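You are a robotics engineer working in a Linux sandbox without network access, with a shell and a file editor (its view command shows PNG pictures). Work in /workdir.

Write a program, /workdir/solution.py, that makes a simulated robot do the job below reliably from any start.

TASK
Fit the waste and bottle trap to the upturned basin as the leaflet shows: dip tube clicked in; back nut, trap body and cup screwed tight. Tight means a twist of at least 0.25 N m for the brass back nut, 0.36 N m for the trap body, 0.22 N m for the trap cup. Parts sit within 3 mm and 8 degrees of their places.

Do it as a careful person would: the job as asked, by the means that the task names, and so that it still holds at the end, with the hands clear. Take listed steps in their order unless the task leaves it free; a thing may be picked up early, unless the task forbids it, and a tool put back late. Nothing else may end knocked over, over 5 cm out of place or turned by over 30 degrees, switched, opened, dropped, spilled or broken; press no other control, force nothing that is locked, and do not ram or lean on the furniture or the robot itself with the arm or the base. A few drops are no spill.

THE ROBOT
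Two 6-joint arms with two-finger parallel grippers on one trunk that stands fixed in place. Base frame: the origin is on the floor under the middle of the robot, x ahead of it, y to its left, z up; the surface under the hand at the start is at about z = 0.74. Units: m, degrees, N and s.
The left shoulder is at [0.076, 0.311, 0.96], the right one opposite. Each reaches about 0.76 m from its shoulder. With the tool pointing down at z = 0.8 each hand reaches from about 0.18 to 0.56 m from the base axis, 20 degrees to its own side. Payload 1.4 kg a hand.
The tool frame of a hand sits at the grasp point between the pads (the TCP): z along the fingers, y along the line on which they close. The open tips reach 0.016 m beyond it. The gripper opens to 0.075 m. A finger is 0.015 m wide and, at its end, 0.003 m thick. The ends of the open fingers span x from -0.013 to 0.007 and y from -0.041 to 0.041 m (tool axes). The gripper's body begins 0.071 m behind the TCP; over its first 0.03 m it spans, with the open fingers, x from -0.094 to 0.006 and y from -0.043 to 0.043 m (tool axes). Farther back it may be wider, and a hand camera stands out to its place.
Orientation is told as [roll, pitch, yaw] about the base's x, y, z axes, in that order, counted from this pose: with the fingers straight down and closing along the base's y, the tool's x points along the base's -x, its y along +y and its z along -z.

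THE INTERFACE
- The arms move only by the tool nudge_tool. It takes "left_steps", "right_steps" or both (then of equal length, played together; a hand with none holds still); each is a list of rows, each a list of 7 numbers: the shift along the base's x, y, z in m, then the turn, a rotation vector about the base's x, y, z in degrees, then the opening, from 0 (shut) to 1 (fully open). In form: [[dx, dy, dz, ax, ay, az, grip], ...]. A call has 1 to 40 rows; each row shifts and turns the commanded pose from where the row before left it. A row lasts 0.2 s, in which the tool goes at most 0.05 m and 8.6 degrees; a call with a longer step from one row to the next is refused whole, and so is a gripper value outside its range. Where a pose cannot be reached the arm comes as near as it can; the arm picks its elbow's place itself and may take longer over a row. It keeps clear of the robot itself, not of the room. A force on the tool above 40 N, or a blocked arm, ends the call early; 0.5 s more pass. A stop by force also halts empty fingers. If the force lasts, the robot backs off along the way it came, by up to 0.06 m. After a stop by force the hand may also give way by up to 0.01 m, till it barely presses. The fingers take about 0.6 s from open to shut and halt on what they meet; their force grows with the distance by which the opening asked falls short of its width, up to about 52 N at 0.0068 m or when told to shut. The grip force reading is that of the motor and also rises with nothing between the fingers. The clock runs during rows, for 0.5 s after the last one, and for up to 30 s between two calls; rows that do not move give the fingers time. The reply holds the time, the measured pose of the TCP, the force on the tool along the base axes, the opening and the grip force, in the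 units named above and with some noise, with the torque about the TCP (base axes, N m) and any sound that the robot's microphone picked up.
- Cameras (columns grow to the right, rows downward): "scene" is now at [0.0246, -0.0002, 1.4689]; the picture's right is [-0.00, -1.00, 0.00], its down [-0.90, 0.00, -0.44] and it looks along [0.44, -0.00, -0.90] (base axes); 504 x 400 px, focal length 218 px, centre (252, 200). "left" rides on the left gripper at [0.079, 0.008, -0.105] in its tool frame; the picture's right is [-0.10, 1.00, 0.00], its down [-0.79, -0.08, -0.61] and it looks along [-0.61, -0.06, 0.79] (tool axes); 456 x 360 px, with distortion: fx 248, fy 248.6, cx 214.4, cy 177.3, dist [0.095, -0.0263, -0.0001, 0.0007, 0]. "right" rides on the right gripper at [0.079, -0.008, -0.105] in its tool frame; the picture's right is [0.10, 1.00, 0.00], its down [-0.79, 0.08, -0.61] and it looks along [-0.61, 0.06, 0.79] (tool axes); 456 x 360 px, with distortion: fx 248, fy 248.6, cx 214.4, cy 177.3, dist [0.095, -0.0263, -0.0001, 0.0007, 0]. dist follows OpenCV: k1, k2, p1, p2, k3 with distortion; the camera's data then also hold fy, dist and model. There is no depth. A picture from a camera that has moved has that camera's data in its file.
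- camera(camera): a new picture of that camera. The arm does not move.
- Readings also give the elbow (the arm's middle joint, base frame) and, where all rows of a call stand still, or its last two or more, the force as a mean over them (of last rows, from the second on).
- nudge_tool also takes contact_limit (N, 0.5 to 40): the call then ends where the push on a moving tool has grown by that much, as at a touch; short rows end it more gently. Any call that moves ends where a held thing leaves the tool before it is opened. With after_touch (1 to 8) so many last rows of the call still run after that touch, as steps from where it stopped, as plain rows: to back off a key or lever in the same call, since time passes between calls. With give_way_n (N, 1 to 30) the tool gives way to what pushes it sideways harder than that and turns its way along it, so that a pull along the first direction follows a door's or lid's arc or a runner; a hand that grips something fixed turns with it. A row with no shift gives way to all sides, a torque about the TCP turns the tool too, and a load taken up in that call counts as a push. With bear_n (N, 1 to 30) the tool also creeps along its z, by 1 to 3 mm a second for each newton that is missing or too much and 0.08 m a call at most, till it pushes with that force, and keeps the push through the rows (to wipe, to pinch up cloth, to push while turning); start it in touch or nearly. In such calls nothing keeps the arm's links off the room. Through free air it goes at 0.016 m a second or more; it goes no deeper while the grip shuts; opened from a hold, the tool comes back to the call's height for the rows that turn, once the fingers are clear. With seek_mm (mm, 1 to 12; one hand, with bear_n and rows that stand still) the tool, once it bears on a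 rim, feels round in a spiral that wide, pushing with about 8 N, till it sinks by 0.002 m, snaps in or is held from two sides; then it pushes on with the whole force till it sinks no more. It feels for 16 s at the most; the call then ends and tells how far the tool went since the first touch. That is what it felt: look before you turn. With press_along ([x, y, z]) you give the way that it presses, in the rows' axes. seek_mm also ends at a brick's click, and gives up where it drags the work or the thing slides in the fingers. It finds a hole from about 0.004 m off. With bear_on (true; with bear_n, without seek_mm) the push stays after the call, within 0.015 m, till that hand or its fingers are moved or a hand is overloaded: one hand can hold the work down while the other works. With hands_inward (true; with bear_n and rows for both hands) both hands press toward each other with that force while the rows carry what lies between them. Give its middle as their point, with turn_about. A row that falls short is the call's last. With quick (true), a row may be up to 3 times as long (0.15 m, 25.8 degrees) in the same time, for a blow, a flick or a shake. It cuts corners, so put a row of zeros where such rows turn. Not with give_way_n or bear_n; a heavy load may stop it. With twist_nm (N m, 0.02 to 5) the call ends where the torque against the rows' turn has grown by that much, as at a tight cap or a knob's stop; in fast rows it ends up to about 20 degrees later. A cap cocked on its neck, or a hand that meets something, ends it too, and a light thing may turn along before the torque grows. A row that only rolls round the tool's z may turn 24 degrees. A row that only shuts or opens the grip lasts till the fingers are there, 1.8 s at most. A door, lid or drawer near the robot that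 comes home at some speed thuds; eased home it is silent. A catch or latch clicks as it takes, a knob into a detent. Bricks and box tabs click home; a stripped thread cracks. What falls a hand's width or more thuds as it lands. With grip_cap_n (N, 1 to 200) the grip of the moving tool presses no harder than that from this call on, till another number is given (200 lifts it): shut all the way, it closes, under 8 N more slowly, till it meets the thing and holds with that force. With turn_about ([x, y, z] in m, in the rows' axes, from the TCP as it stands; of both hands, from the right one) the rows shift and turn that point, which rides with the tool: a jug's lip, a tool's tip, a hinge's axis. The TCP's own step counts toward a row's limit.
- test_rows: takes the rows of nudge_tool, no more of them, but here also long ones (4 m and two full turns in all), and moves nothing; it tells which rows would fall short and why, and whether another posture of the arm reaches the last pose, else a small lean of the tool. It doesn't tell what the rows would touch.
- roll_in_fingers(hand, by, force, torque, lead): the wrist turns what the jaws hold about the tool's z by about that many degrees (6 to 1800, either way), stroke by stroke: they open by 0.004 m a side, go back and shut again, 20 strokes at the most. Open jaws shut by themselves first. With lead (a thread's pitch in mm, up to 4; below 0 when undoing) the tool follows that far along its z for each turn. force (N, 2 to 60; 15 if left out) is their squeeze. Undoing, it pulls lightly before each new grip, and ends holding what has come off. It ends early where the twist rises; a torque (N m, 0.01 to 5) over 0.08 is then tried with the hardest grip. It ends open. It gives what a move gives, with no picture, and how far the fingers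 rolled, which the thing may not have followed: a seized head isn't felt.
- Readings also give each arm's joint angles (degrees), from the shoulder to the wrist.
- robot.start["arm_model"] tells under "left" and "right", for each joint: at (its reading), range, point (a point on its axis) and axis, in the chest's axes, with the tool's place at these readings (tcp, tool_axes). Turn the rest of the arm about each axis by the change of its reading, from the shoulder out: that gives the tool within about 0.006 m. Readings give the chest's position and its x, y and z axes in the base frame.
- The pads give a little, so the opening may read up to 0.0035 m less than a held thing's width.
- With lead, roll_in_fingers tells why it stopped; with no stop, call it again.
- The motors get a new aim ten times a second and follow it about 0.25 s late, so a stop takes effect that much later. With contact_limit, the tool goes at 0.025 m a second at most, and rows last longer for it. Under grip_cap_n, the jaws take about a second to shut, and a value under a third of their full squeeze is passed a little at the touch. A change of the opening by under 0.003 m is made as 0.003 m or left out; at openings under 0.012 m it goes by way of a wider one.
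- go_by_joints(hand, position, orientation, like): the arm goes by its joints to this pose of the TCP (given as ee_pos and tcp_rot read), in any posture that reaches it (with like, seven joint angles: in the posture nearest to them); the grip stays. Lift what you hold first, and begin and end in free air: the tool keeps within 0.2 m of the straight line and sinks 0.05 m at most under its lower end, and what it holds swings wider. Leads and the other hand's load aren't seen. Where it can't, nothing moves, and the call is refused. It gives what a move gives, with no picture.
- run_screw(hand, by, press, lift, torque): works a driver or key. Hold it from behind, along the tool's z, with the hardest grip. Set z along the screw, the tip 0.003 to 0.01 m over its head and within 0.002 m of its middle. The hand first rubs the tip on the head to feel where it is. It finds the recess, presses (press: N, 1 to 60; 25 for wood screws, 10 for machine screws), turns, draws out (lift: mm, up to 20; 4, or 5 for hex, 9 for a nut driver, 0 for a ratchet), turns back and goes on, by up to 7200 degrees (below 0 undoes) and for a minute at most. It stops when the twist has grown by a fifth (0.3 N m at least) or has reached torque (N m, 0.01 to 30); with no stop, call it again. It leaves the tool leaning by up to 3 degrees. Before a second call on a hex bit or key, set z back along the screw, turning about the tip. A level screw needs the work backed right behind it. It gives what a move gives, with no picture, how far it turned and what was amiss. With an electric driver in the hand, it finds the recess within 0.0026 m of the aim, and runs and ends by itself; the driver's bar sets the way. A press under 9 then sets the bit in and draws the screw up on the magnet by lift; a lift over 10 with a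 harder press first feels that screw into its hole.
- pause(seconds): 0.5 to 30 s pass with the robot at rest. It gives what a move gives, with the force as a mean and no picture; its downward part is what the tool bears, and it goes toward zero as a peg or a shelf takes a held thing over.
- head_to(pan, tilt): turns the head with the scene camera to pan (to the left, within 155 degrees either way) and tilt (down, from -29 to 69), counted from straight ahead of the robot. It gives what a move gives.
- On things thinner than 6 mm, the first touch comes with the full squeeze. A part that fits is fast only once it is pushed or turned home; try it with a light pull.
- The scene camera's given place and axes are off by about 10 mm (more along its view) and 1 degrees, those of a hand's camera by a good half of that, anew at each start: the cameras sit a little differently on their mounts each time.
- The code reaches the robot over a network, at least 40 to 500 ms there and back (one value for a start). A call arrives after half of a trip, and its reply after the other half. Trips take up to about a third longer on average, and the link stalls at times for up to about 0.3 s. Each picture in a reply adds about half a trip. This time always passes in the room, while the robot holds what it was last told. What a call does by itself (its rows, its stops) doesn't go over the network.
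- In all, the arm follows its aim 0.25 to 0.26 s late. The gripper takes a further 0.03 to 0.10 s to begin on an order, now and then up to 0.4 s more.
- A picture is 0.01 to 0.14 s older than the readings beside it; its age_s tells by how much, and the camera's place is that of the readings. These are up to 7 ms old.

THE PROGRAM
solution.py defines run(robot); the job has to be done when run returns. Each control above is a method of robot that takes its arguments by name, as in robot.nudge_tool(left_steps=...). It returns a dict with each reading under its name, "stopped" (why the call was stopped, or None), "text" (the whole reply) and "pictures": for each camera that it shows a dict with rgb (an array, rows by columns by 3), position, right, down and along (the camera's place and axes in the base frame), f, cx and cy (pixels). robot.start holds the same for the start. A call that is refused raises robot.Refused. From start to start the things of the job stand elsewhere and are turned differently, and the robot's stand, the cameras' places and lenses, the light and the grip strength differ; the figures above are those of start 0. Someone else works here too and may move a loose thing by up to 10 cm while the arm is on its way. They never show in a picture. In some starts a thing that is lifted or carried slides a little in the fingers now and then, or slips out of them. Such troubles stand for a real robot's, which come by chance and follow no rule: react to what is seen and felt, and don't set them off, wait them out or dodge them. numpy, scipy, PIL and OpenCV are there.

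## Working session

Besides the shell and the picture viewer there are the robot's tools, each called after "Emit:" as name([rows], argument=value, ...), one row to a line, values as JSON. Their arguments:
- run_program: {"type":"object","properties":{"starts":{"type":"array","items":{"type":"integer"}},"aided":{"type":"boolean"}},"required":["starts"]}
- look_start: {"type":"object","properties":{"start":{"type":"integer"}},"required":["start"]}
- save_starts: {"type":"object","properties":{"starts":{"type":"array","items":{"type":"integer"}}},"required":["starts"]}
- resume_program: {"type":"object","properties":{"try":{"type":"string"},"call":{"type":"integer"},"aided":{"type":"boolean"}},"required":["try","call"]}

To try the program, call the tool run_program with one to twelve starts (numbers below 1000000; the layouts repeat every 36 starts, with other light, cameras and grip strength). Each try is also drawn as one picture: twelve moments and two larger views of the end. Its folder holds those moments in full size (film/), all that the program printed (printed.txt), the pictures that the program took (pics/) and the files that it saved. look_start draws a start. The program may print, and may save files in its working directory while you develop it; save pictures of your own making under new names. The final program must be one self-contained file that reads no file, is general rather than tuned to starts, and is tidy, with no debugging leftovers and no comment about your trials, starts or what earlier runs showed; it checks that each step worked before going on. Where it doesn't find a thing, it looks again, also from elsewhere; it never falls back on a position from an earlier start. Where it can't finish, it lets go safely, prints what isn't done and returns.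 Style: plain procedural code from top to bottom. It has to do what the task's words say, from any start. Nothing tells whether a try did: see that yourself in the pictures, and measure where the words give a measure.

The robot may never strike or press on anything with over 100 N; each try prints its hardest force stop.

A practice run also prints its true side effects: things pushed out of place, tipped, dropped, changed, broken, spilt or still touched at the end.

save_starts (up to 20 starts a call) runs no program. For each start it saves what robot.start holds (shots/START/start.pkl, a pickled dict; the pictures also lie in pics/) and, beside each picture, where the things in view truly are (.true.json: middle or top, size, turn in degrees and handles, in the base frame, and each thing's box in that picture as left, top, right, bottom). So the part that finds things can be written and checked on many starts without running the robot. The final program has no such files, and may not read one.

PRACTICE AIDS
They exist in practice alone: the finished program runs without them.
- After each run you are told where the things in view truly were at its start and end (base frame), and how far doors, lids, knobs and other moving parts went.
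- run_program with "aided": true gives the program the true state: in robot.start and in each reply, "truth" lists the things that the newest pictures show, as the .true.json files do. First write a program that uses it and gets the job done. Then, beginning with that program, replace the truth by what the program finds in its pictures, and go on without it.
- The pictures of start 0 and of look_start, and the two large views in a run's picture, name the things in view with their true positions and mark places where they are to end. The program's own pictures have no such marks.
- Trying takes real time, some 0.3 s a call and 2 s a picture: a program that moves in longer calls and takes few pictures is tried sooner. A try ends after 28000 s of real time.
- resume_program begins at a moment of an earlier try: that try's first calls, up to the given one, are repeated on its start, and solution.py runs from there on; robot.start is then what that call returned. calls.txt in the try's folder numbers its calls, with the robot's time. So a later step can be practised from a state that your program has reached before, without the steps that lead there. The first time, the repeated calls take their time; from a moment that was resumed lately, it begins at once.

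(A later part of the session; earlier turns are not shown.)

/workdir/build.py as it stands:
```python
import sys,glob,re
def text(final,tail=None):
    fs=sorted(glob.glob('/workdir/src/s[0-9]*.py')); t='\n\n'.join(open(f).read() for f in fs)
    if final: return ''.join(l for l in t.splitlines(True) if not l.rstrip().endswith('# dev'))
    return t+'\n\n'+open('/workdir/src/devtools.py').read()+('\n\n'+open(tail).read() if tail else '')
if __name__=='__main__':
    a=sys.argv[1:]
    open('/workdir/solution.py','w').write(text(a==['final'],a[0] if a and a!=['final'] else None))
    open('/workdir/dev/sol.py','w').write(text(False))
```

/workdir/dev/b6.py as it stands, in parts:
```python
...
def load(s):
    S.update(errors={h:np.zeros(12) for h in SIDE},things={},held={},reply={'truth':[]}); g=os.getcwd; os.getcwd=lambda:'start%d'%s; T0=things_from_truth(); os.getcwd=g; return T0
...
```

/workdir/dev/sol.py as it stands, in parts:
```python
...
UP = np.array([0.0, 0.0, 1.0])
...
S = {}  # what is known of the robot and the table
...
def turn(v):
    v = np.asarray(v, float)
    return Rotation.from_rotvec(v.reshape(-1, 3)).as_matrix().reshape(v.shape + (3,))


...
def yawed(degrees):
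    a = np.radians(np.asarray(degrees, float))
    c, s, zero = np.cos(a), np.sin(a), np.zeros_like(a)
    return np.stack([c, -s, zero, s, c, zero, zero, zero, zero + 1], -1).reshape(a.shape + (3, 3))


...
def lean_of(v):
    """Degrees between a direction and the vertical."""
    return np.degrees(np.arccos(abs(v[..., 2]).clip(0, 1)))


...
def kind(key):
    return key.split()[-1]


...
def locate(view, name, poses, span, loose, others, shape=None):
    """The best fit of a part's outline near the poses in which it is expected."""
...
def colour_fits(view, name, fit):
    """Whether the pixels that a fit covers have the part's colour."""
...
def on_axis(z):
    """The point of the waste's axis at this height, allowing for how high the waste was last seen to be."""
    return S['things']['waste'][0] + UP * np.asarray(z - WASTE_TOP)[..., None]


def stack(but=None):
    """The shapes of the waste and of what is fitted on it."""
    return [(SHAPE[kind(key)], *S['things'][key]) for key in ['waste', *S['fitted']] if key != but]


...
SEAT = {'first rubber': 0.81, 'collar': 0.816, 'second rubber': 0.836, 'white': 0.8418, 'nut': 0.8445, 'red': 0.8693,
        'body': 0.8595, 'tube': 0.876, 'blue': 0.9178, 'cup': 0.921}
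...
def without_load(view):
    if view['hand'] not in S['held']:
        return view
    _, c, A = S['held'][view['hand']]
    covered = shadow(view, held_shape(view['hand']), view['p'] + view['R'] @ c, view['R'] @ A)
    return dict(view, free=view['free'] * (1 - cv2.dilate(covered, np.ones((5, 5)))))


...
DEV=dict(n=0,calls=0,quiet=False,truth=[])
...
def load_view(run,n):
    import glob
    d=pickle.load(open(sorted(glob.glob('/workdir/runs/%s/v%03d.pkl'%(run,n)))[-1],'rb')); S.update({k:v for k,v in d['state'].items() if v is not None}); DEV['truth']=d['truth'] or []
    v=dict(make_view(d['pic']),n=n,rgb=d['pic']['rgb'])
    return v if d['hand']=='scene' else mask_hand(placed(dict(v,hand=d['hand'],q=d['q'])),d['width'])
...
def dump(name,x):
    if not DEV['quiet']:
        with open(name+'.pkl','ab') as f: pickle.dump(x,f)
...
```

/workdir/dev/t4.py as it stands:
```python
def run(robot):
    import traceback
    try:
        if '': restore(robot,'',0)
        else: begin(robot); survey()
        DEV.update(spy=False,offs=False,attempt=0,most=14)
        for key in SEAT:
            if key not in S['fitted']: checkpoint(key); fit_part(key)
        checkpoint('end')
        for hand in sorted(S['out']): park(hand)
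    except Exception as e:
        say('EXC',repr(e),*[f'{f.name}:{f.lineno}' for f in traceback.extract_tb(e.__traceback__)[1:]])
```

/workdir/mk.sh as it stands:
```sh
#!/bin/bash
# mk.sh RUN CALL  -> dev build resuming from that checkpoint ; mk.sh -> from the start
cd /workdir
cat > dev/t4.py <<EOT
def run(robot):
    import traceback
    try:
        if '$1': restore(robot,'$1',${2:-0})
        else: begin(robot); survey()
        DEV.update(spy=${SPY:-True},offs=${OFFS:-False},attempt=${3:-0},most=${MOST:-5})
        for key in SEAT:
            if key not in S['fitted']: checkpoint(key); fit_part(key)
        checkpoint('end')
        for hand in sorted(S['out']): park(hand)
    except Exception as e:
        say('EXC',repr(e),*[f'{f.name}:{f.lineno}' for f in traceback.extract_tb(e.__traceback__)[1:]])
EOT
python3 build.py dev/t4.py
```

View /workdir/dev/z.png

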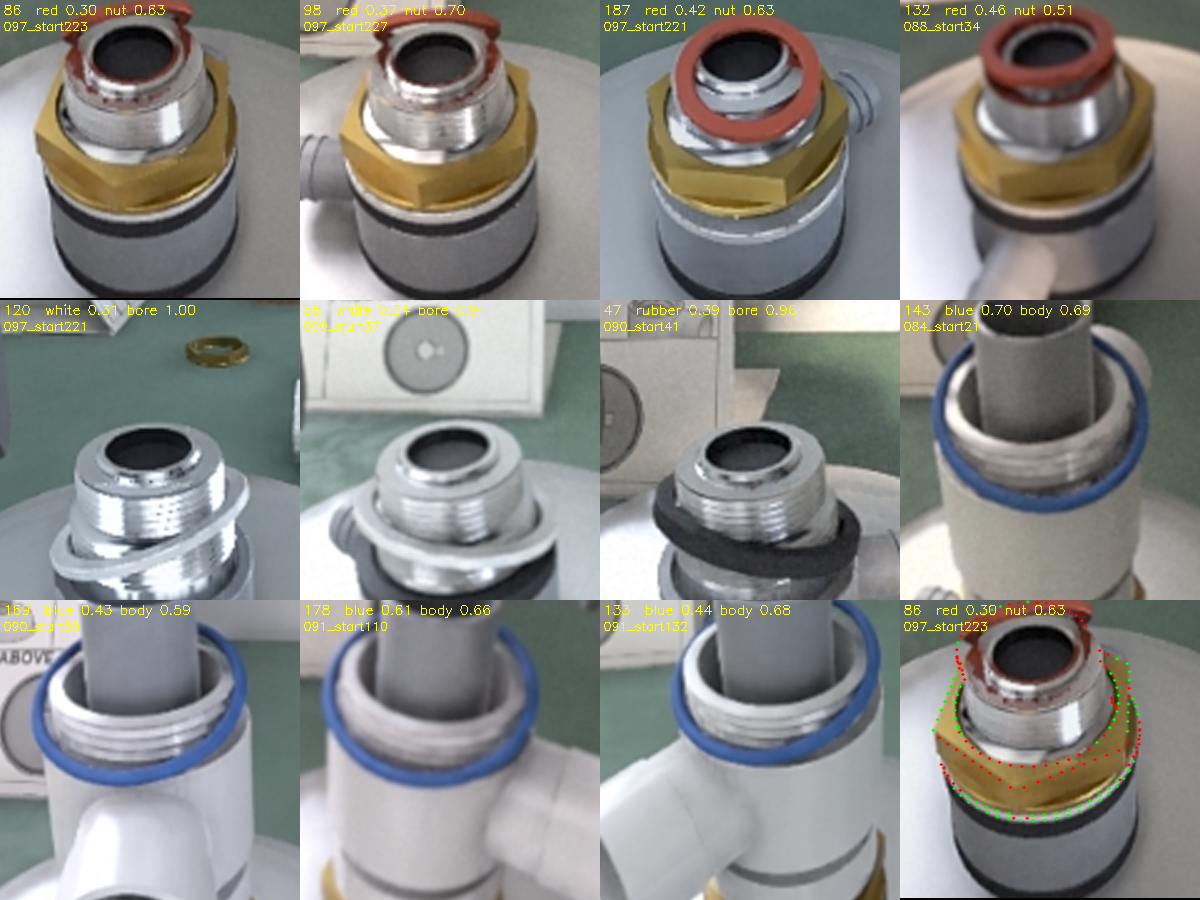

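```bash
cd /workdir; sed -n '/^def search(/,/^def make_view/p' src/s2_vision.py | head -60; sed -n '/^def refine(/,/^def /p' src/s2_vision.py; sed -n '/^def stack(/,/^def /p' src/*.py | head -14; grep -n 'SEAT =\|STEP =\|TOP =\|^HEIGHT\|SQUEEZED =' -A2 src/*.py | cut -c1-200 | head -30; nproc
```

```text
def search(view, shape, poses, span, depths, cue, others):
    """Slide an outline over the picture; cue is a map that is high on the thing. Gives the best (score, c, A)."""
    cue = cv2.GaussianBlur(cue, (0, 0), 1.2)
    rise = np.dstack([cv2.Sobel(cue, cv2.CV_32F, *d, scale=1 / 8) for d in ((1, 0), (0, 1))])
    rise /= np.sqrt((rise * rise).sum(2, keepdims=True) + 0.02 ** 2)
    maps = np.dstack([cv2.GaussianBlur(view['flow'], (0, 0), 1.0) * 1.4, rise, np.full_like(view['free'], -0.15)])
    m = int(span * view['f'][0] / np.linalg.norm(poses[0][0] - view['eye'])) + 1
    maps, found = np.pad(maps * view['free'][..., None], ((2 * m, 2 * m), (2 * m, 2 * m), (0, 0))), []
    for c, A in poses:
        X, T, O = [v[::max(1, len(v) // 130)] for v in outline(shape, c, A, view['eye'], others)]
        worth = np.where(O.any(1), 1, 0.5)
        for depth in depths:
            c1 = view['eye'] + (c - view['eye']) * depth
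            px, n = flatten(view, X + c1 - c, T, O)
            weights = np.c_[(n[:, 0] ** 2 - n[:, 1] ** 2) * worth, 2 * n[:, 0] * n[:, 1] * worth,
                            -n * O.any(1)[:, None], worth].astype(np.float32)
            score = np.zeros((2 * m + 1, 2 * m + 1), np.float32)
            for (x, y), weight in zip(np.round(px).astype(int) + 2 * m, weights):
                if m <= x < maps.shape[1] - m and m <= y < maps.shape[0] - m:
                    score += maps[y - m:y + m + 1, x - m:x + m + 1] @ weight
            y, x = np.unravel_index(score.argmax(), score.shape)
            d0, d = unit(c1 - view['eye']), ray(view, project(view, c1) + [x - m, y - m])
            c1, A1 = view['eye'] + d * np.linalg.norm(c1 - view['eye']), turn(np.cross(d0, d) * 0.5) @ A
            found.append((score.max() / (worth.sum() + 1e-6) + 2 * agreement(view, shape, c1, A1), c1, A1))
    best = []
    for score, c1, A1 in sorted(found, key=lambda f: -f[0]):
        if all(np.linalg.norm(project(view, c1) - project(view, c2)) > 4 or np.linalg.norm(turn_of(A1 @ A2.T)) > 0.3
               for _, c2, A2 in best):
            best.append((score, c1, A1))
    return best[:4]


def locate(view, name, poses, span, loose, others, shape=None):
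    """The best fit of a part's outline near the poses in which it is expected."""
    shape, depths = shape or SHAPE[name], (1,) if loose[2] < 0.002 else 1 + loose[2] * np.array([-5, 0, 5])
    cues = dict(blue=view['cool'] - view['warm'], rubber=-view['light'], red=view['warm'], nut=view['warm'] - view['cool'])
    cue = cues.get(name, view['light'] * 0.3)
    if name in ('red', 'blue'):
        view = dict(view, **edge_maps(cue * 96))
    if 'off' in view and poses[0][0][2] < TABLE + 0.06:
        cue = view['off'].clip(0, 2) * 0.1
    starts = search(view, shape, poses, span, depths, cue, others)
    starts += [(starts[-1][0], c, A) for c, A in poses[:3 if len(depths) == 1 else 1]]
    fits = [dict(refine(view, shape, c, A, loose, others), score=score) for score, c, A in starts]
    for fit in fits:
        fit['agreement'] = agreement(view, shape, fit['c'], fit['A'])
    fit = max(fits, key=lambda f: f['match'] + f['agreement'] + 0.4 * f['score'])
    show_fit(view, name, fit)  # dev
    return fit


def find_bore(view, c, span, deep):
    """The waste's bore, a dark disc, near where it is expected. deep: by how much its distance may be off."""
    a = np.arange(48) * np.pi / 24
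    spokes, away = np.c_[np.cos(a), np.sin(a), 0 * a], np.linalg.norm(c - view['eye'])
    rim, n = flatten(view, c + BORE * spokes, np.cross(UP, spokes), spokes)
    middle, light = rim.mean(0), np.log(cv2.GaussianBlur(view['grey'], (0, 0), 0.7) + 8)
    m = int(span * view['f'][0] / away) + 1
    shifts, scales = np.stack(combine(*[range(-m, m + 1)] * 2), 1)[:, None], 1 + np.linspace(-6, 6, 5) * deep
    scores = []
def refine(view, shape, c, A, loose, others=()):
    """Fit an outline to the picture's edges. loose: how far its place (m), turn (degrees) and distance (m) may be off."""
    c0, A0, along = c, A, np.r_[unit(c - view['eye']), 0, 0, 0] / loose[2]
    W = np.diag(1 / np.r_[np.broadcast_to(loose[0], 3), np.radians(np.broadcast_to(loose[1], 3))] ** 2)
    W += np.outer(along, along)
    for reach in (4, 3, 2, 1.5, 1.5):
        X, T, O = outline(shape, c, A, view['eye'], others)
        px, n = flatten(view, X, T, O)
        off, sure = find_edges(view, px, n, reach)
        J, worth = slopes(view, X, n, c), np.where(O.any(1), 1, 0.6)
        away, d = np.r_[c - c0, turn_of(A @ A0.T)], np.zeros(6)
        for _ in range(6):
            w = sure * worth / (1 + ((off - J @ d) / (0.3 * reach)) ** 2) ** 2
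            d = np.linalg.solve(J.T @ (J * w[:, None]) + W, J.T @ (w * off) - W @ away)
        c, A = c + d[:3], turn(d[3:]) @ A
    seen = worth * (sample(view['free'], px) > 0.99)
    match = (sure * worth * (abs(off - J @ d) < 0.8)).sum() / (seen.sum() + 3)
    fit = dict(c=c, A=A, shape=shape, match=match, seen=seen.sum())
    fit['dbg'] = px, w  # dev
    return fit


def shadow(view, shape, c, A):
def stack(but=None):
    """The shapes of the waste and of what is fitted on it."""
    return [(SHAPE[kind(key)], *S['things'][key]) for key in ['waste', *S['fitted']] if key != but]


def set_axis(c):
src/s4_find.py:3:WASTE_TOP = 0.872
src/s4_find.py:4:RAIL_TOP = 0.754
src/s4_find.py-5-CLOSE = 0.008  # a thing that is known to within this is looked at again from nearly the same place
src/s4_find.py-6-ON_BOARD = {'first rubber': (0.09, -ROW), 'white': (0, -ROW), 'second rubber': (-0.09, -ROW), 'red': (0.05, ROW),
--
src/s4_find.py:9:HEIGHT = dict(rubber=0.006, white=0.003, red=0.003, blue=0.004, collar=0.02, nut=0.011, body=0.071, tube=0.08, cup=0.048)
src/s4_find.py-10-SYMMETRY = dict.fromkeys(HEIGHT, 0) | dict(collar=360, nut=60, body=360)  # degrees after which a part looks the same
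src/s4_find.py-11-AXIS_HEIGHT, DROOP = dict(body=0.0294, tube=0.016, cup=0.03), dict(body=-12.5, tube=0, cup=0)  # of parts on their side
--
src/s5_grasp.py:4:SQUEEZED = dict(rubber=0.046, red=0.024, blue=0.0361)  # soft rings are held by pressing them oval
src/s5_grasp.py-5-PAST_RAILS = 0.029  # fingers that reach down beside the rails shut no farther
src/s5_grasp.py-6-FORCE = dict.fromkeys(ACROSS, 15) | dict(nut=20, body=30, tube=45, cup=30)
--
src/s5_grasp.py:12:SEAT = {'first rubber': 0.81, 'collar': 0.816, 'second rubber': 0.836, 'white': 0.8418, 'nut': 0.8445, 'red': 0.8693,
src/s5_grasp.py-13-        'body': 0.8595, 'tube': 0.876, 'blue': 0.9178, 'cup': 0.921}
src/s5_grasp.py:14:TOP = dict.fromkeys(SEAT, WASTE_TOP) | dict(tube=0.93, blue=0.956, cup=0.956)
src/s5_grasp.py:15:STEP = dict.fromkeys(list(SEAT)[:4], 0.856) | dict(tube=0.8875, blue=0.93)  # where the fit gets close
src/s5_grasp.py-16-TILTS = [*range(-40, 51, 5), -17, -12.5, -7.5, 53, 56, 59, 62]
src/s5_grasp.py-17-HEADING = 20  # degrees from the arm's bearing at which parts are set on the waste
2
```

```bash
cd /workdir; grep -n 'seated\|TROUBLE\|==' runs/097_start221/log.txt | cut -c1-130 | head -50
```

```text
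18:== first rubber call 44 t105 15:29 cpu 13
64: TROUBLE the first rubber has slid in the fingers
65:== retry first rubber call 136 t353 15:31 cpu 22
86: seated first rubber 49 True 0.71 [-5.0 -1.5 2.6] lean 0.7 {1 0 813 t0 y-40} 
87:== collar call 180 t464 15:32 cpu 27
112: seated collar 62 True 0.65 [-1.9 -1.3 2.0] lean 1.9 {2 -12 826 t0 y-84} 
113:== second rubber call 222 t576 15:33 cpu 31
138: seated second rubber 75 True 0.69 [-2.0 -1.0 1.9] lean 0.4 {1 0 839 t0 y147} 
139:== white call 268 t693 15:34 cpu 36
169: seated white 90 False 0.41 [-1.2 -1.5 1.3] lean 2.1 {1 -1 851 t15 y150} (np.float32(-0.04000795), np.float32(-0.5706401))
171: seated white 91 False 0.45 [0.4 0.7 1.6] lean 4.0 {1 -1 851 t15 y150} (np.float32(-0.041196823), np.float32(-0.45430756))
173: seated white 92 False 0.40 [-2.1 0.4 1.7] lean 1.5 {1 -1 851 t15 y150} (np.float32(-0.05252242), np.float32(-0.7269912))
175: seated white 93 False 0.41 [-1.4 -1.6 1.4] lean 2.0 {1 -1 851 t15 y150} (np.float32(-0.038767338), np.float32(-0.5356617))
177: seated white 94 False 0.44 [0.2 2.0 2.5] lean 2.1 {1 -1 851 t15 y150} (np.float32(-0.03271818), np.float32(-0.35824347))
179: seated white 95 False 0.38 [-1.8 0.1 2.6] lean 3.3 {1 -1 851 t15 y150} (np.float32(-0.046830058), np.float32(-0.6047878))
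187: TROUBLE the fingers missed the white
188:== retry white call 368 t976 15:37 cpu 48
198: TROUBLE the white has slid in the fingers
199:== retry white call 387 t1032 15:37 cpu 50
233: seated white 119 False 0.28 [-10.1 -5.6 0.2] lean 0.5 {1 0 849 t21 y145} None
235: seated white 120 True 0.31 [0.4 0.8 1.1] lean 2.2 {1 0 849 t21 y145} 
236:== nut call 465 t1242 15:40 cpu 60
255: seated nut 153 True 0.59 [-0.7 -0.3 1.4] lean 1.5 {0 0 850 t0 y136} 
256:== red call 731 t1936 15:45 cpu 72
262: TROUBLE the red slipped out of the fingers
263:== retry red call 747 t1982 15:45 cpu 73
281: seated red 168 True 0.54 [-4.1 -1.0 2.1] lean 1.8 {0 1 870 t0 y159} 
282:== body call 812 t2168 15:47 cpu 78
316: TROUBLE the body slipped out of the fingers
317:== retry body call 875 t2347 15:48 cpu 91
319: seated red 185 False 0.57 [-9.0 2.0 1.7] lean 10.1 {-7 3 871 t11 y152} (np.float32(0.7611642), np.float32(-0.32398462))
321: seated red 186 False 0.60 [-8.2 4.9 2.1] lean 11.2 {-7 3 871 t11 y152} (np.float32(0.8754792), np.float32(-0.10178375))
323: seated red 187 True 0.42 [-2.1 -0.0 -1.6] lean 3.0 {-7 3 871 t11 y152} 
325: seated body 188 False 0.06 [-1.7 2.0 -8.2] lean 1.6 {-118 137 766 t89 y25} None
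327: seated body 189 False 0.10 [4.3 15.3 0.1] lean 3.7 {-118 137 766 t89 y25} None
329: seated body 190 False 0.07 [-4.1 2.5 -4.0] lean 2.2 {-118 137 766 t89 y25} None
367: TROUBLE the body did not catch its thread
368:== retry body call 971 t2715 15:52 cpu 221
370: seated red 211 False 0.13 [-3.4 8.1 -7.0] lean 0.6 {-2 14 869 t36 y85} None
372: seated red 212 False 0.28 [1.7 2.7 -0.7] lean 2.8 {-2 14 869 t36 y85} None
374: seated red 213 False 0.17 [-3.1 2.8 3.0] lean 0.8 {-2 14 869 t36 y85} None
379: seated red 216 False 0.18 [-8.9 0.8 5.4] lean 1.9 {-2 14 869 t36 y85} None
381: seated red 217 False 0.23 [0.5 4.7 -2.9] lean 2.5 {-2 14 869 t36 y85} None
383: seated red 218 False 0.20 [-5.1 13.2 -2.1] lean 2.3 {-2 14 869 t36 y85} None
400: seated red 229 True 0.63 [-2.6 -1.1 1.2] lean 1.6 {0 1 870 t0 y108} 
421: seated body 255 True 0.68 [-2.3 -2.0 -1.9] lean 0.5 {-10 -10 895 t0 y-135} 
422:== tube call 1255 t3405 15:58 cpu 244
533: TROUBLE the tube does not go down
534:== retry tube call 1486 t4100 16:07 cpu 261
543: TROUBLE the tube does not go down
```

```bash
cd /workdir; sed -n '139,236p' runs/097_start221/log.txt | grep -v 'bore\|axis' | cut -c1-170; sed -n '/^def take(/,$p' src/s6_handle.py
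```

```text
== white call 268 t693 15:34 cpu 36
 plan white left cost 3/1 tilt 30 hd 88
  seen 76 white 0.69 1.00 raw z 753.1 lean 0.5 [444.4 383.9 753.5] {off -5 7 -0 y-82/100}
  seen 77 white 0.63 1.00 raw z 755.0 lean 0.5 [445.2 383.0 754.5] {off -4 6 1 y-82/99}
  held 78 0.51 [0.7 0.3 0.8] tip 1.1 w 58.2 
  held 79 0.56 [0.1 -0.3 -0.3] tip 3.9 w 58.2 
  waste 79 left 1.00 1.00 [-1.1 -0.9 0.3] z 872.2 raw 873.7 b -0.28
    truly {0 -3 878 t1 y166}
  held 80 0.55 [-0.1 -0.2 -0.0] tip 0.2 w 58.2 
  waste 80 left 1.00 0.60 [1.4 2.9 1.7] z 873.8 raw 873.8 b -0.28
  held 81 0.51 [0.1 0.2 -0.8] tip 8.6 w 58.2 
    down
  held 82 0.49 [-0.4 0.1 -0.6] tip 2.7 w 58.2 
    jammed [-1.2 0.1 5.7] 11.4 {1 0 848 t9 y134}
  held 83 0.47 [4.1 -1.4 2.5] tip 3.6 w 58.2 
    truly {4 1 867 t2 y166}
  held 84 0.44 [-3.8 0.7 -2.3] tip 0.6 w 58.2 
  waste 84 left 0.37 0.00 [-0.6 -0.4 -3.5] z 870.3 raw 870.3 b -0.28
  held 85 0.48 [-2.7 1.9 -2.0] tip 7.2 w 58.2 
  held 86 0.50 [3.0 2.6 2.0] tip 4.6 w 58.2 
    OFF [-0.7 1.8 -0.7] [-0.1  0.1  0.  -0.8  0.3 -0.1]
    truly {2 -3 860 t3 y167}
  held 87 0.65 [-0.3 0.0 -0.2] tip 1.7 w 58.2 
  waste 87 left 0.39 0.00 [-0.2 -1.0 0.6] z 870.9 raw 870.9 b -0.28
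    reanchor [-0.2  0.1  0.1 -1.8  1.  -0.1]
    OFF [-0.6 2.2 -0.4] [-0.1  0.1 -0.  -0.8  0.3 -0. ]
  held 88 0.00 [0.0 0.0 0.0] tip 0.0 w 58.2 unseen
    down
  held 89 0.61 [3.5 -2.6 7.8] tip 4.7 w 58.2 
  waste 90 left 0.98 0.98 [0.9 -0.8 0.7] z 871.6 raw 872.7 b -0.27
 seated white 90 False 0.41 [-1.2 -1.5 1.3] lean 2.1 {1 -1 851 t15 y150} (np.float32(-0.04000795), np.float32(-0.5706401))
  waste 91 left 0.98 0.98 [-0.5 0.8 0.5] z 872.2 raw 873.7 b -0.30
 seated white 91 False 0.45 [0.4 0.7 1.6] lean 4.0 {1 -1 851 t15 y150} (np.float32(-0.041196823), np.float32(-0.45430756))
  waste 92 left 0.98 0.98 [-0.2 -2.0 -0.7] z 871.5 raw 872.5 b -0.27
 seated white 92 False 0.40 [-2.1 0.4 1.7] lean 1.5 {1 -1 851 t15 y150} (np.float32(-0.05252242), np.float32(-0.7269912))
  waste 93 left 0.98 0.98 [0.4 1.2 0.1] z 871.6 raw 872.7 b -0.26
 seated white 93 False 0.41 [-1.4 -1.6 1.4] lean 2.0 {1 -1 851 t15 y150} (np.float32(-0.038767338), np.float32(-0.5356617))
  waste 94 left 0.98 0.98 [-0.5 0.7 0.4] z 872.0 raw 873.6 b -0.28
 seated white 94 False 0.44 [0.2 2.0 2.5] lean 2.1 {1 -1 851 t15 y150} (np.float32(-0.03271818), np.float32(-0.35824347))
  waste 95 left 0.98 0.98 [-0.4 -1.6 0.0] z 872.1 raw 873.4 b -0.27
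 seated white 95 False 0.38 [-1.8 0.1 2.6] lean 3.3 {1 -1 851 t15 y150} (np.float32(-0.046830058), np.float32(-0.6047878))
 find again white [529.8 40.4 841.3] [537.1 39.0 841.4] [445.2 383.0 754.5]
  seen 96 white 0.54 1.00 raw z 854.5 lean 13.7 [526.9 40.1 854.5] {off -5 1 5 y150/0}
 plan white left cost 6/0 tilt 26 hd -1
  seen 97 white 0.60 1.00 raw z 853.8 lean 14.4 [529.3 43.6 853.8] {off -2 4 4 y150/-29}
  seen 98 white 0.49 1.00 raw z 853.8 lean 13.9 [529.8 43.5 853.8] {off -2 4 4 y150/-29}
  bad width 0.0458
  bad width 0.0458
 TROUBLE the fingers missed the white
== retry white call 368 t976 15:37 cpu 48
 plan white left cost 7/1 tilt 27 hd 19
  seen 99 white 0.40 1.00 raw z 841.4 lean 12.4 [526.9 42.6 841.4] {off -3 2 -0 y152/-9}
  seen 100 white 0.36 1.00 raw z 843.8 lean 9.1 [527.0 45.4 843.8] {off -3 5 2 y152/-8}
  held 101 0.51 [-5.4 0.4 -2.6] tip 10.9 w 58.6 
    reanchor [-0.1 -0.  -0.  -2.   0.8  0.1]
    OFF [-2.2 2.6 -0.6] [-0.2  0.1 -0.2 -1.   0.3 -0.1]
    truly {0 0 860 t8 y152}
  held 102 0.69 [0.4 -0.4 0.2] tip 8.7 w 58.6 
  waste 102 left 0.62 0.31 [1.5 2.8 2.2] z 874.3 raw 874.3 b -0.27
 TROUBLE the white has slid in the fingers
== retry white call 387 t1032 15:37 cpu 50
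  held 103 0.71 [-0.1 -0.1 0.1] tip 0.5 w 58.6 
  aside 17
  held 104 0.75 [-0.1 0.1 0.2] tip 0.2 w 58.6 
 plan white left cost 14/12 tilt 30 hd -5
  seen 105 white 0.80 1.00 raw z 749.2 lean 1.3 [344.0 -43.7 745.9] {off -1 -5 0 y115/-54}
  seen 106 white 0.80 1.00 raw z 747.9 lean 1.1 [342.2 -41.4 746.1] {off -3 -2 1 y115/-55}
  held 107 0.64 [-1.7 -0.0 -1.3] tip 1.4 w 57.9 
  held 108 0.63 [0.2 0.0 -0.4] tip 0.1 w 57.9 
  waste 108 left 0.96 0.96 [-0.2 1.0 -2.4] z 871.9 raw 873.1 b -0.22
    truly {2 0 876 t1 y163}
  held 109 0.60 [0.2 0.0 -0.4] tip 0.2 w 57.9 
  waste 109 left 1.00 0.94 [0.9 -0.8 1.7] z 873.6 raw 873.6 b -0.22
  held 110 0.41 [-2.3 0.2 -2.0] tip 3.2 w 57.9 
    down
  held 111 0.38 [1.0 -0.1 0.4] tip 5.3 w 57.9 
    jammed [-1.4 -1.2 4.6] 9.2 {0 0 847 t16 y132}
  held 112 0.35 [0.8 -0.3 0.1] tip 2.3 w 57.9 
    truly {4 1 860 t4 y163}
  held 113 0.46 [-0.0 0.5 -0.5] tip 4.4 w 57.9 
  waste 113 left 1.00 0.62 [-0.0 -0.5 0.0] z 873.6 raw 873.6 b -0.22
  held 114 0.00 [0.0 0.0 0.0] tip 0.0 w 58.2 unseen
  held 115 0.43 [0.0 -0.3 0.5] tip 2.8 w 58.2 unseen
    reanchor [-0.1  0.2  0.2  1.9  0.7  0. ]
    OFF [3.8 -0.4 1.8] [-0.   0.   0.3  0.   0.  -0.1]
    truly {3 0 867 t29 y166}
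  held 116 0.45 [-3.4 -1.0 -4.4] tip 13.2 w 58.2 unseen
  waste 116 left 0.75 0.38 [-1.4 -6.7 0.2] z 873.9 raw 873.9 b -0.22
    reanchor [-0.5  0.7 -0.   2.1  1.2 -0.3]
    OFF [2.8 2.1 1.7] [-0.1  0.   0.1  0.   0.3 -0.2]
  held 117 0.00 [0.0 0.0 0.0] tip 0.0 w 58.2 unseen
    down
  held 118 0.34 [1.5 1.1 1.4] tip 3.6 w 58.2 
  waste 119 left 0.98 0.98 [0.1 5.3 -2.0] z 871.9 raw 873.0 b -0.22
 seated white 119 False 0.28 [-10.1 -5.6 0.2] lean 0.5 {1 0 849 t21 y145} None
  waste 120 left 1.00 1.00 [-0.0 0.2 0.1] z 872.0 raw 873.1 b -0.22
 seated white 120 True 0.31 [0.4 0.8 1.1] lean 2.2 {1 0 849 t21 y145} 
== nut call 465 t1242 15:40 cpu 60
def take(key):
    """Get a part into a hand that can fit it, standing it up or passing it over on the way. Gives that hand."""
    for _ in range(5):
        grasp, place = reach_over(key)
        pick(key, grasp, not place)
        if not place:
            return grasp['hand']
        put_down(grasp['hand'], *place)
    raise RuntimeError(f'no good grasp of the {key} was found')


def without_known(view):
    covered = np.max([shadow(view, SHAPE[kind(key)], *S['things'][key]) for key in S['things'] if key != 'basin'], 0)
    return dict(view, free=view['free'] * (1 - cv2.dilate(covered, np.ones((5, 5)))))


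def look_for(key, place):
    place = at_height(place, level_at(place))
    view, fallen = view_of(place, 0.28), any(apart(place, lost) < 0.25 for lost in S['trail'][key])
    groups = ways_to_fall(kind(key), place) if fallen else [ways_to_rest(kind(key), place)]
    return view and recognise(without_known(view), [(key, poses) for poses in groups], 0.1)


def look_on_basin(key):
    """Look whether a part hangs on the stack, leans on it or lies beside it."""
    beside = [(key, poses) for poses in ways_to_fall(kind(key), on_axis(SEAT['first rubber']))]
    for hand in nearer_hands(on_axis(0)):
        for reach, side, slant in ((0.17, 50, 45), (0.17, -45, 45), (0.22, 0, 10)):
            view = look_at(hand, on_axis(TOP[key] - 0.025), reach, side, slant)
            if view and (recognise(view, [(key, ways_to_hang(key))], 0.025, stack())
                         or recognise(without_known(view), beside, 0.09)):
                return True
    return False


def find_again(key):
    """Look for a part where it was last seen or lost, then where the head sees something, then everywhere."""
    say(' find again', key, *[mm(p) for p in S['trail'][key][::-1][:4]])  # dev
    S['visit'] += 1
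    trail, axis = [], on_axis(TABLE)
    for place in reversed(S['trail'][key]):
        if all(apart(place, other) > 0.06 for other in trail):
            trail.append(place)
    on_basin = [apart(place, axis) < 0.12 for place in trail[:4]]
    for place, there in zip(trail, on_basin):
        if look_on_basin(key) if there else look_for(key, follow_board(place) if level_at(place) == RAIL_TOP else place):
            return
    overview()
    beside = list(axis + 0.17 * yawed(np.arange(0, 360, 60))[..., 0]) * any(on_basin)
    everywhere = sorted(GRID[25:150:35, 60:-60:40].reshape(-1, 3), key=lambda p: apart(p, (trail + [axis])[0]))
    if not any(look_for(key, place) for place in likely_places()[:4] + beside + everywhere) and not look_on_basin(key):
        raise RuntimeError(f'the {key} was not found')
```

```bash
cd /workdir; sed -n '/^def ways_to_hang(/,/^def /p' src/s4_find.py; sed -n '/^def recognise(/,/^def /p' src/s4_find.py; sed -n '/^def believable(/,/^def /p' src/s4_find.py; sed -n '/^def shadow(/,/^def /p' src/s2_vision.py; sed -n '/^def make_view(/,/^def /p' src/s2_vision.py; grep -n "white=\|red=\|blue=\|rubber=\|'waste'\| waste=" src/s2_vision.py | cut -c1-220
```

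```text
def ways_to_hang(key):
    """Poses in which a part may have stuck on the waste."""
    name = kind(key)
    leans = [np.eye(3)] + [turn(np.radians(lean) * v) for lean in (12, 26, 42) for v in yawed(np.arange(0, 360, 60))[..., 0]]
    return [(on_axis(z), B @ yawed(yaw)) for z in (SEAT[key] + 0.003, TOP[key] - 0.012)
            for B in leans[:7 if SYMMETRY[name] else None] for yaw in range(0, SYMMETRY[name] or 1, 30)]


def is_leaning(name, A):
def recognise(view, choices, span, others=()):
    """Which of these parts, each with a group of possible poses, is in the picture. Notes where it is."""
    found, table = [], read_table(view)
    for key, poses in choices:
        name = kind(key)
        seen = table if name in LOOSE else view
        fit = locate(seen, name, poses, span, (0.02, 6, 0.014), others)
        if is_perched(name, fit['c'], fit['A']):
            spins = [(fit['c'], fit['A'] @ yawed(spin)) for spin in range(0, SYMMETRY[name] or 1, 15)]
            fit = locate(seen, name, spins, 0.008, (0.01, 6, 0.006), others)
        c, A, match = fit['c'], fit['A'], fit['match']
        middle, leaning = middle_of(name, c, A), is_leaning(name, A)
        rivals = [k for k in S['things'] if kind(k) in HEIGHT and (k not in S['fitted'] or kind(k) == name) and
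                  np.linalg.norm((middle - middle_of(kind(k), *S['things'][k])) * [1, 1, 3 * (k not in LOOSE or k in S['fitted'])]) < 0.03]
        known = any(k in S['fitted'] or S['match'].get(k, 1) > match - 0.15 for k in rivals)
        known |= (leaning or match < 0.6) and sum(apart(c, place) < 0.015 for place in S['mirages']) > 1
        sure = not is_perched(name, c, A) or match > 0.42 and is_borne(name, c, A)
        sure &= on_grid(S['edge'], middle + [0.01, 0, 0]) > 0 and (match > 0.55 or on_grid(S['clutter'][1][0], middle) > 0.02)
        say('    group %.2f %.2f' % (match, fit['agreement']), mm(c), 'lean %.0f' % angle_between(A[:, 2], UP), sure, known) if DEV['quiet'] == 'print' else None  # dev
        if believable(seen, name, fit) and sure and not known:
            found.append((match + fit['agreement'] - 0.12 * leaning, key, fit, rivals))
    say('  nothing', view['n'], 'at', mm(poses[0][0]), '%.2f %.2f' % (fit['match'], fit['agreement']), known) if not found else None  # dev
    if found:
        _, key, fit, rivals = max(found, key=lambda f: f[0])
        for rival in rivals:  # it was taken for another part, on worse grounds
            del S['things'][rival]
        note_place(view, key, fit)
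    return bool(found)


def view_of(place, reach):
def believable(view, name, fit):
    """A part in shade takes on the table's green: a very good outline makes up for that."""
    agrees = fit['agreement'] > min(0.55, 1.65 - 2 * fit['match']) if name in ('tube', 'body', 'cup') else fit['agreement'] > 0.55
    return fit['match'] > 0.3 and agrees and fit['seen'] > 25 and colour_fits(view, name, fit)


def level_at(place):
def shadow(view, shape, c, A):
    """The pixels that a shape covers."""
    covered = np.zeros(view['grey'].shape, np.uint8)
    a = np.arange(25) * np.pi / 12
    for s in shape:
        rims = np.array([np.c_[r * np.cos(a), r * np.sin(a), 0 * a + z] for r, z in s['P']]) * s['oval']
        rims = (project(view, c + (rims @ s['axes'].T + s['origin']) @ A.T).clip(-2000, 2000) * 16).astype(np.int32)
        for i in range(len(rims)):
            for k in range(24):
                cv2.fillConvexPoly(covered, cv2.convexHull(rims[[i - 1, i], k:k + 2].reshape(4, 2)), 1, shift=4)
    return covered


def agreement(view, shape, c, A):
def make_view(picture):
    rgb = picture['rgb'].astype(np.float32)
    tint = np.log(cv2.GaussianBlur(rgb, (0, 0), 1.0) + 4)
    return dict(edge_maps(cv2.GaussianBlur(np.sqrt(rgb + 8) * 16, (0, 0), 0.8)), grey=rgb.mean(2),
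                linear=cv2.GaussianBlur((rgb / 255) ** 2.2, (0, 0), 0.5),
                warm=tint[..., 0] - tint[..., 1], cool=tint[..., 2] - tint[..., 1], light=tint.mean(2),
                eye=np.array(picture['position'], float),
                axes=Rotation.from_matrix([picture['right'], picture['down'], picture['along']]).as_matrix(),
                f=np.array([picture['f'], picture.get('fy', picture['f'])]),
                centre=np.array([picture['cx'], picture['cy']]), k=np.array(picture.get('dist', [0, 0]))[:2],
                free=np.pad(np.ones(np.subtract(rgb.shape[:2], 6), np.float32), 3))


def project(view, X):
21:    rubber=[solid(ring(23.8, 29.5, 0.5, 5.5))],
22:    white=[solid(ring(24.2, 29.4, 0.7, 2.3))],
23:    red=[solid(ring(14.8, 20, 0.7, 2.3))],
24:    blue=[solid(ROUND, smooth=range(12))],
32:    waste=[solid([(12, -62), (22.4, -62), (22.4, -16), (19.6, -15.5), (19.6, -2.7), (14, -2.7), (14, 0), (12, 0)])],
278:    cues = dict(blue=view['cool'] - view['warm'], rubber=-view['light'], red=view['warm'], nut=view['warm'] - view['cool'])
```

```bash
cd /workdir; SPY=False MOST=14 ./mk.sh >/dev/null; cat > dev/k1.py <<'E'
import glob,re,sys,pickle
from sol import *
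DEV['quiet']=True
Z={'first rubber':813,'second rubber':839,'white':843,'red':870,'blue':920}
rows=[]
for f in sorted(glob.glob('/workdir/runs/0[89]*/log.txt')):
    run=f.split('/')[-2]
    if run<'084': continue
    for l in open(f):
        m=re.match(r' seated (.*?) (\d+) (True|False) (\S+) (\[.*?\]) lean (\S+) (?:\{(-?\d+) (-?\d+) (\d+) t(\d+))?',l)
        if not m or m[1] not in Z or m[7] is None: continue
        x,y,z,t=map(int,m.groups()[6:]); t=min(t,180-t); ok=(x*x+y*y)**.5<=2.5 and abs(z-Z[m[1]])<=1.5 and t<=4
        rows.append((run,m[1],int(m[2]),ok,m[3]=='True',(x,y,z,t)))
part=int(sys.argv[1]); out=[]
for run,key,n,ok,said,truth in rows[part::2]:
    try: view=without_load(load_view(run,n))
    except Exception as e: continue
    S.update(sightings=[],visit=0,touched=0)
    name,level=kind(key),SEAT[key]
    fit=locate(view,name,[(on_axis(level),np.eye(3))],0.012,(0.008,5,0.006),stack(key))
    rise={'red':0.003}.get(name,0.008)
    poses=[(on_axis(level+rise)+(v*0.006 if name=='red' else 0),turn(np.radians(18 if name!='red' else 12)*np.cross(UP,v))) for v in yawed(np.arange(0,360,45))[...,0]]
    riv=locate(view,name,poses,0.008,(0.006,5,0.004),stack(key))
    ok2=colour_fits(view,name,fit)
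    out.append(dict(run=run,key=key,n=n,ok=ok,said=said,truth=truth,m=fit['match'],seen=fit['seen'],lean=lean_of(fit['A'][:,2]),off=fit['c']-on_axis(level),col=fit.get('dbg2'),colok=ok2,rm=riv['match'],rseen=riv['seen'],rlean=lean_of(riv['A'][:,2]),roff=riv['c']-on_axis(level)))
pickle.dump(out,open('k1_%d.pkl'%part,'wb'))
E
cd dev; export OMP_NUM_THREADS=1; time (timeout 280 python3 k1.py 0 & timeout 280 python3 k1.py 1; wait)
```

```text
real	1m13.188s
user	2m21.676s
sys	0m1.189s
```

```bash
cd /workdir/dev; cat > k2.py <<'E'
import pickle,numpy as np
R=pickle.load(open('k1_0.pkl','rb'))+pickle.load(open('k1_1.pkl','rb'))
for name in ('rubber','white','red','blue'):
    G=[r for r in R if r['key'].endswith(name) and r['ok']]; B=[r for r in R if r['key'].endswith(name) and not r['ok']]
    q=lambda v:' '.join('%.2f'%x for x in np.percentile(v,[0,3,10,50,90,97,100]))
    print(name,len(G),len(B)); print(' good m',q([r['m'] for r in G])); print(' good rival-m',q([r['rm']-r['m'] for r in G if r['rlean']>8] or [0]),sum(r['rlean']>8 for r in G))
    print(' good tan',q([r['col'][0] for r in G if r['col']]),'light',q([r['col'][1] for r in G if r['col']]))
    for r in sorted(G,key=lambda r:r['m'])[:3]+sorted([r for r in G if r['rlean']>8],key=lambda r:r['m']-r['rm'])[:3]: print('   G',r['run'],r['n'],r['said'],'m %.2f/%d riv %.2f/%d lean %.0f'%(r['m'],r['seen'],r['rm'],r['rseen'],r['rlean']))
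    for r in sorted(B,key=lambda r:-r['m'])[:13]:
        if r['m']>0.29: print('   B',r['run'],r['n'],r['said'],r['truth'],'m %.2f/%d l%.0f riv %.2f/%d lean %.0f'%(r['m'],r['seen'],r['lean'],r['rm'],r['rseen'],r['rlean']),r['col'] and '%.2f %.2f'%r['col'])
E
python3 k2.py
```

```text
rubber 143 13
 good m 0.41 0.52 0.56 0.66 0.75 0.79 0.81
 good rival-m -0.51 -0.45 -0.40 -0.30 -0.19 -0.16 -0.01 143
 good tan -0.12 -0.08 -0.07 -0.02 0.00 0.01 0.05 light -1.41 -1.25 -1.13 -0.76 -0.51 -0.34 -0.25
   G 090_start41 27 True m 0.41/77 riv 0.40/91 lean 16
   G 090_start46 46 True m 0.46/89 riv 0.27/71 lean 17
   G 097_start237 40 True m 0.50/81 riv 0.37/77 lean 15
   G 090_start41 27 True m 0.41/77 riv 0.40/91 lean 16
   G 097_start237 40 True m 0.50/81 riv 0.37/77 lean 15
   G 088_start4 44 True m 0.52/84 riv 0.38/67 lean 20
   B 084_start4 45 False (0, 0, 813, 0) m 0.44/40 l1 riv 0.32/76 lean 18 -0.02 -0.11
   B 090_start41 47 True (1, -1, 850, 20) m 0.39/48 l2 riv 0.56/90 lean 19 -0.01 -0.25
   B 097_start239 89 False (1, 1, 813, 0) m 0.36/89 l1 riv 0.33/86 lean 23 0.02 0.16
   B 084_start4 46 False (0, 0, 813, 0) m 0.33/47 l1 riv 0.30/67 lean 18 -0.03 -0.23
white 69 45
 good m 0.48 0.51 0.56 0.62 0.67 0.68 0.74
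 good rival-m -0.38 -0.33 -0.27 -0.23 -0.13 -0.12 -0.03 69
 good tan -0.01 -0.01 -0.00 0.01 0.02 0.02 0.05 light -0.06 0.01 0.02 0.10 0.18 0.42 0.65
   G 093_start153 59 True m 0.48/93 riv 0.36/101 lean 15
   G 093_start148 72 False m 0.50/92 riv 0.35/110 lean 17
   G 088_start63 49 True m 0.51/70 riv 0.47/96 lean 16
   G 088_start63 49 True m 0.51/70 riv 0.47/96 lean 16
   G 084_start2 55 True m 0.61/92 riv 0.52/77 lean 12
   G 093_start153 59 True m 0.48/93 riv 0.36/101 lean 15
   B 097_start216 47 False (-175, 0, 741, 0) m 0.79/41 l0 riv 0.31/76 lean 16 -0.05 -0.74
   B 088_start34 89 False (4, 1, 859, 32) m 0.63/36 l3 riv 0.39/96 lean 15 -0.01 -0.79
   B 088_start34 88 False (4, 1, 859, 32) m 0.62/28 l0 riv 0.37/66 lean 17 -0.03 -0.82
   B 088_start34 86 False (4, 1, 859, 32) m 0.62/48 l0 riv 0.39/96 lean 15 -0.02 -0.71
   B 088_start34 69 False (3, -5, 860, 35) m 0.58/82 l1 riv 0.28/77 lean 17 -0.02 -0.80
   B 088_start34 66 False (3, -5, 860, 35) m 0.54/85 l2 riv 0.31/77 lean 15 -0.02 -0.81
   B 088_start34 65 False (3, -5, 860, 35) m 0.52/81 l1 riv 0.29/92 lean 18 -0.01 -0.77
   B 097_start216 85 False (-175, 0, 741, 0) m 0.52/88 l2 riv 0.24/94 lean 18 -0.05 -0.84
   B 097_start216 58 False (-175, 0, 741, 0) m 0.50/87 l1 riv 0.29/59 lean 18 -0.05 -0.86
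   B 088_start34 85 False (4, 1, 859, 32) m 0.49/66 l3 riv 0.36/67 lean 17 -0.03 -0.96
   B 097_start216 46 False (-175, 0, 741, 0) m 0.49/59 l2 riv 0.38/81 lean 15 -0.04 -0.56
   B 097_start216 70 False (-175, 0, 741, 0) m 0.49/73 l2 riv 0.22/95 lean 17 -0.04 -0.79
   B 088_start34 67 False (3, -5, 860, 35) m 0.48/88 l2 riv 0.30/87 lean 15 -0.02 -0.66
red 88 57
 good m 0.01 0.53 0.54 0.61 0.69 0.75 0.83
 good rival-m -0.25 -0.24 -0.22 -0.16 -0.03 -0.00 0.01 4
 good tan 0.00 0.43 0.46 0.65 0.82 0.96 1.07 light -0.48 -0.40 -0.30 -0.15 0.09 0.19 0.32
   G 088_start57 96 False m 0.01/44 riv 0.03/92 lean 12
   G 088_start71 89 True m 0.51/67 riv 0.26/74 lean 11
   G 093_start163 78 True m 0.53/81 riv 0.38/56 lean 10
   G 088_start57 96 False m 0.01/44 riv 0.03/92 lean 12
   G 093_start163 78 True m 0.53/81 riv 0.38/56 lean 10
   G 088_start0 89 True m 0.59/75 riv 0.42/73 lean 9
   B 097_start221 186 False (-7, 3, 871, 11) m 0.60/93 l11 riv 0.59/93 lean 12 0.88 -0.10
   B 097_start221 185 False (-7, 3, 871, 11) m 0.57/92 l10 riv 0.55/91 lean 12 0.76 -0.32
   B 093_start140 107 False (29, 25, 830, 90) m 0.50/27 l1 riv 0.19/77 lean 12 -0.02 0.62
   B 088_start34 132 True (4, 0, 872, 5) m 0.46/82 l3 riv 0.40/75 lean 10 0.58 -0.36
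   B 093_start140 92 False (29, 25, 830, 90) m 0.43/23 l1 riv 0.14/91 lean 12 0.06 0.27
   B 097_start221 187 True (-7, 3, 871, 11) m 0.42/70 l3 riv 0.63/93 lean 12 0.77 0.05
   B 093_start140 184 False (29, 25, 830, 90) m 0.40/18 l0 riv 0.16/91 lean 12 0.05 0.27
   B 097_start227 98 True (12, -1, 871, 50) m 0.37/73 l5 riv 0.34/74 lean 14 0.01 0.08
   B 097_start223 86 True (12, 1, 872, 51) m 0.30/25 l0 riv 0.27/81 lean 12 0.30 -0.04
blue 79 53
 good m 0.16 0.51 0.58 0.66 0.74 0.79 0.81
 good rival-m -0.51 -0.47 -0.41 -0.32 -0.21 -0.17 0.24 79
 good tan -0.50 -0.47 -0.45 -0.37 -0.30 -0.16 -0.01 light -0.51 -0.48 -0.44 -0.35 -0.23 -0.20 -0.00
   G 084_start31 156 False m 0.16/45 riv 0.40/56 lean 18
   G 084_start31 155 False m 0.37/60 riv 0.15/61 lean 17
   G 084_start21 152 False m 0.50/50 riv 0.19/75 lean 19
   G 084_start31 156 False m 0.16/45 riv 0.40/56 lean 18
   G 097_start239 251 True m 0.55/49 riv 0.48/46 lean 12
   G 090_start64 184 True m 0.62/63 riv 0.46/34 lean 17
   B 084_start21 143 True (-3, -3, 929, 19) m 0.70/52 l4 riv 0.88/92 lean 18 -0.42 -0.26
   B 091_start110 178 True (-3, 1, 929, 19) m 0.61/65 l3 riv 0.80/84 lean 18 -0.41 -0.21
   B 090_start64 175 False (4, 6, 928, 27) m 0.60/15 l1 riv 0.36/60 lean 22 -0.01 0.04
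   B 088_start48 135 False (5, -5, 928, 26) m 0.59/24 l1 riv 0.88/85 lean 26 -0.02 -0.19
   B 090_start64 174 False (4, 6, 928, 27) m 0.56/13 l1 riv 0.62/34 lean 18 -0.01 -0.05
   B 097_start220 318 False (-3, 5, 928, 23) m 0.51/32 l3 riv 0.84/84 lean 22 -0.02 -0.23
   B 093_start138 184 False (-6, 3, 940, 42) m 0.50/21 l2 riv 0.42/44 lean 19 -0.04 -0.06
   B 091_start132 133 True (-1, 0, 928, 16) m 0.44/62 l5 riv 0.68/88 lean 15 -0.35 -0.17
   B 090_start59 169 True (-3, 0, 929, 19) m 0.43/64 l3 riv 0.82/85 lean 19 -0.36 -0.24
   B 093_start138 183 False (-6, 3, 940, 42) m 0.41/20 l0 riv 0.53/74 lean 22 -0.17 -0.16
   B 091_start110 191 False (1, 1, 927, 15) m 0.36/42 l3 riv 0.65/47 lean 15 -0.05 0.03
   B 097_start237 147 False (1, 3, 928, 18) m 0.36/58 l1 riv 0.71/84 lean 19 -0.04 -0.02
   B 093_start137 173 False (0, -4, 929, 19) m 0.35/65 l2 riv 0.64/66 lean 17 0.01 0.21
```

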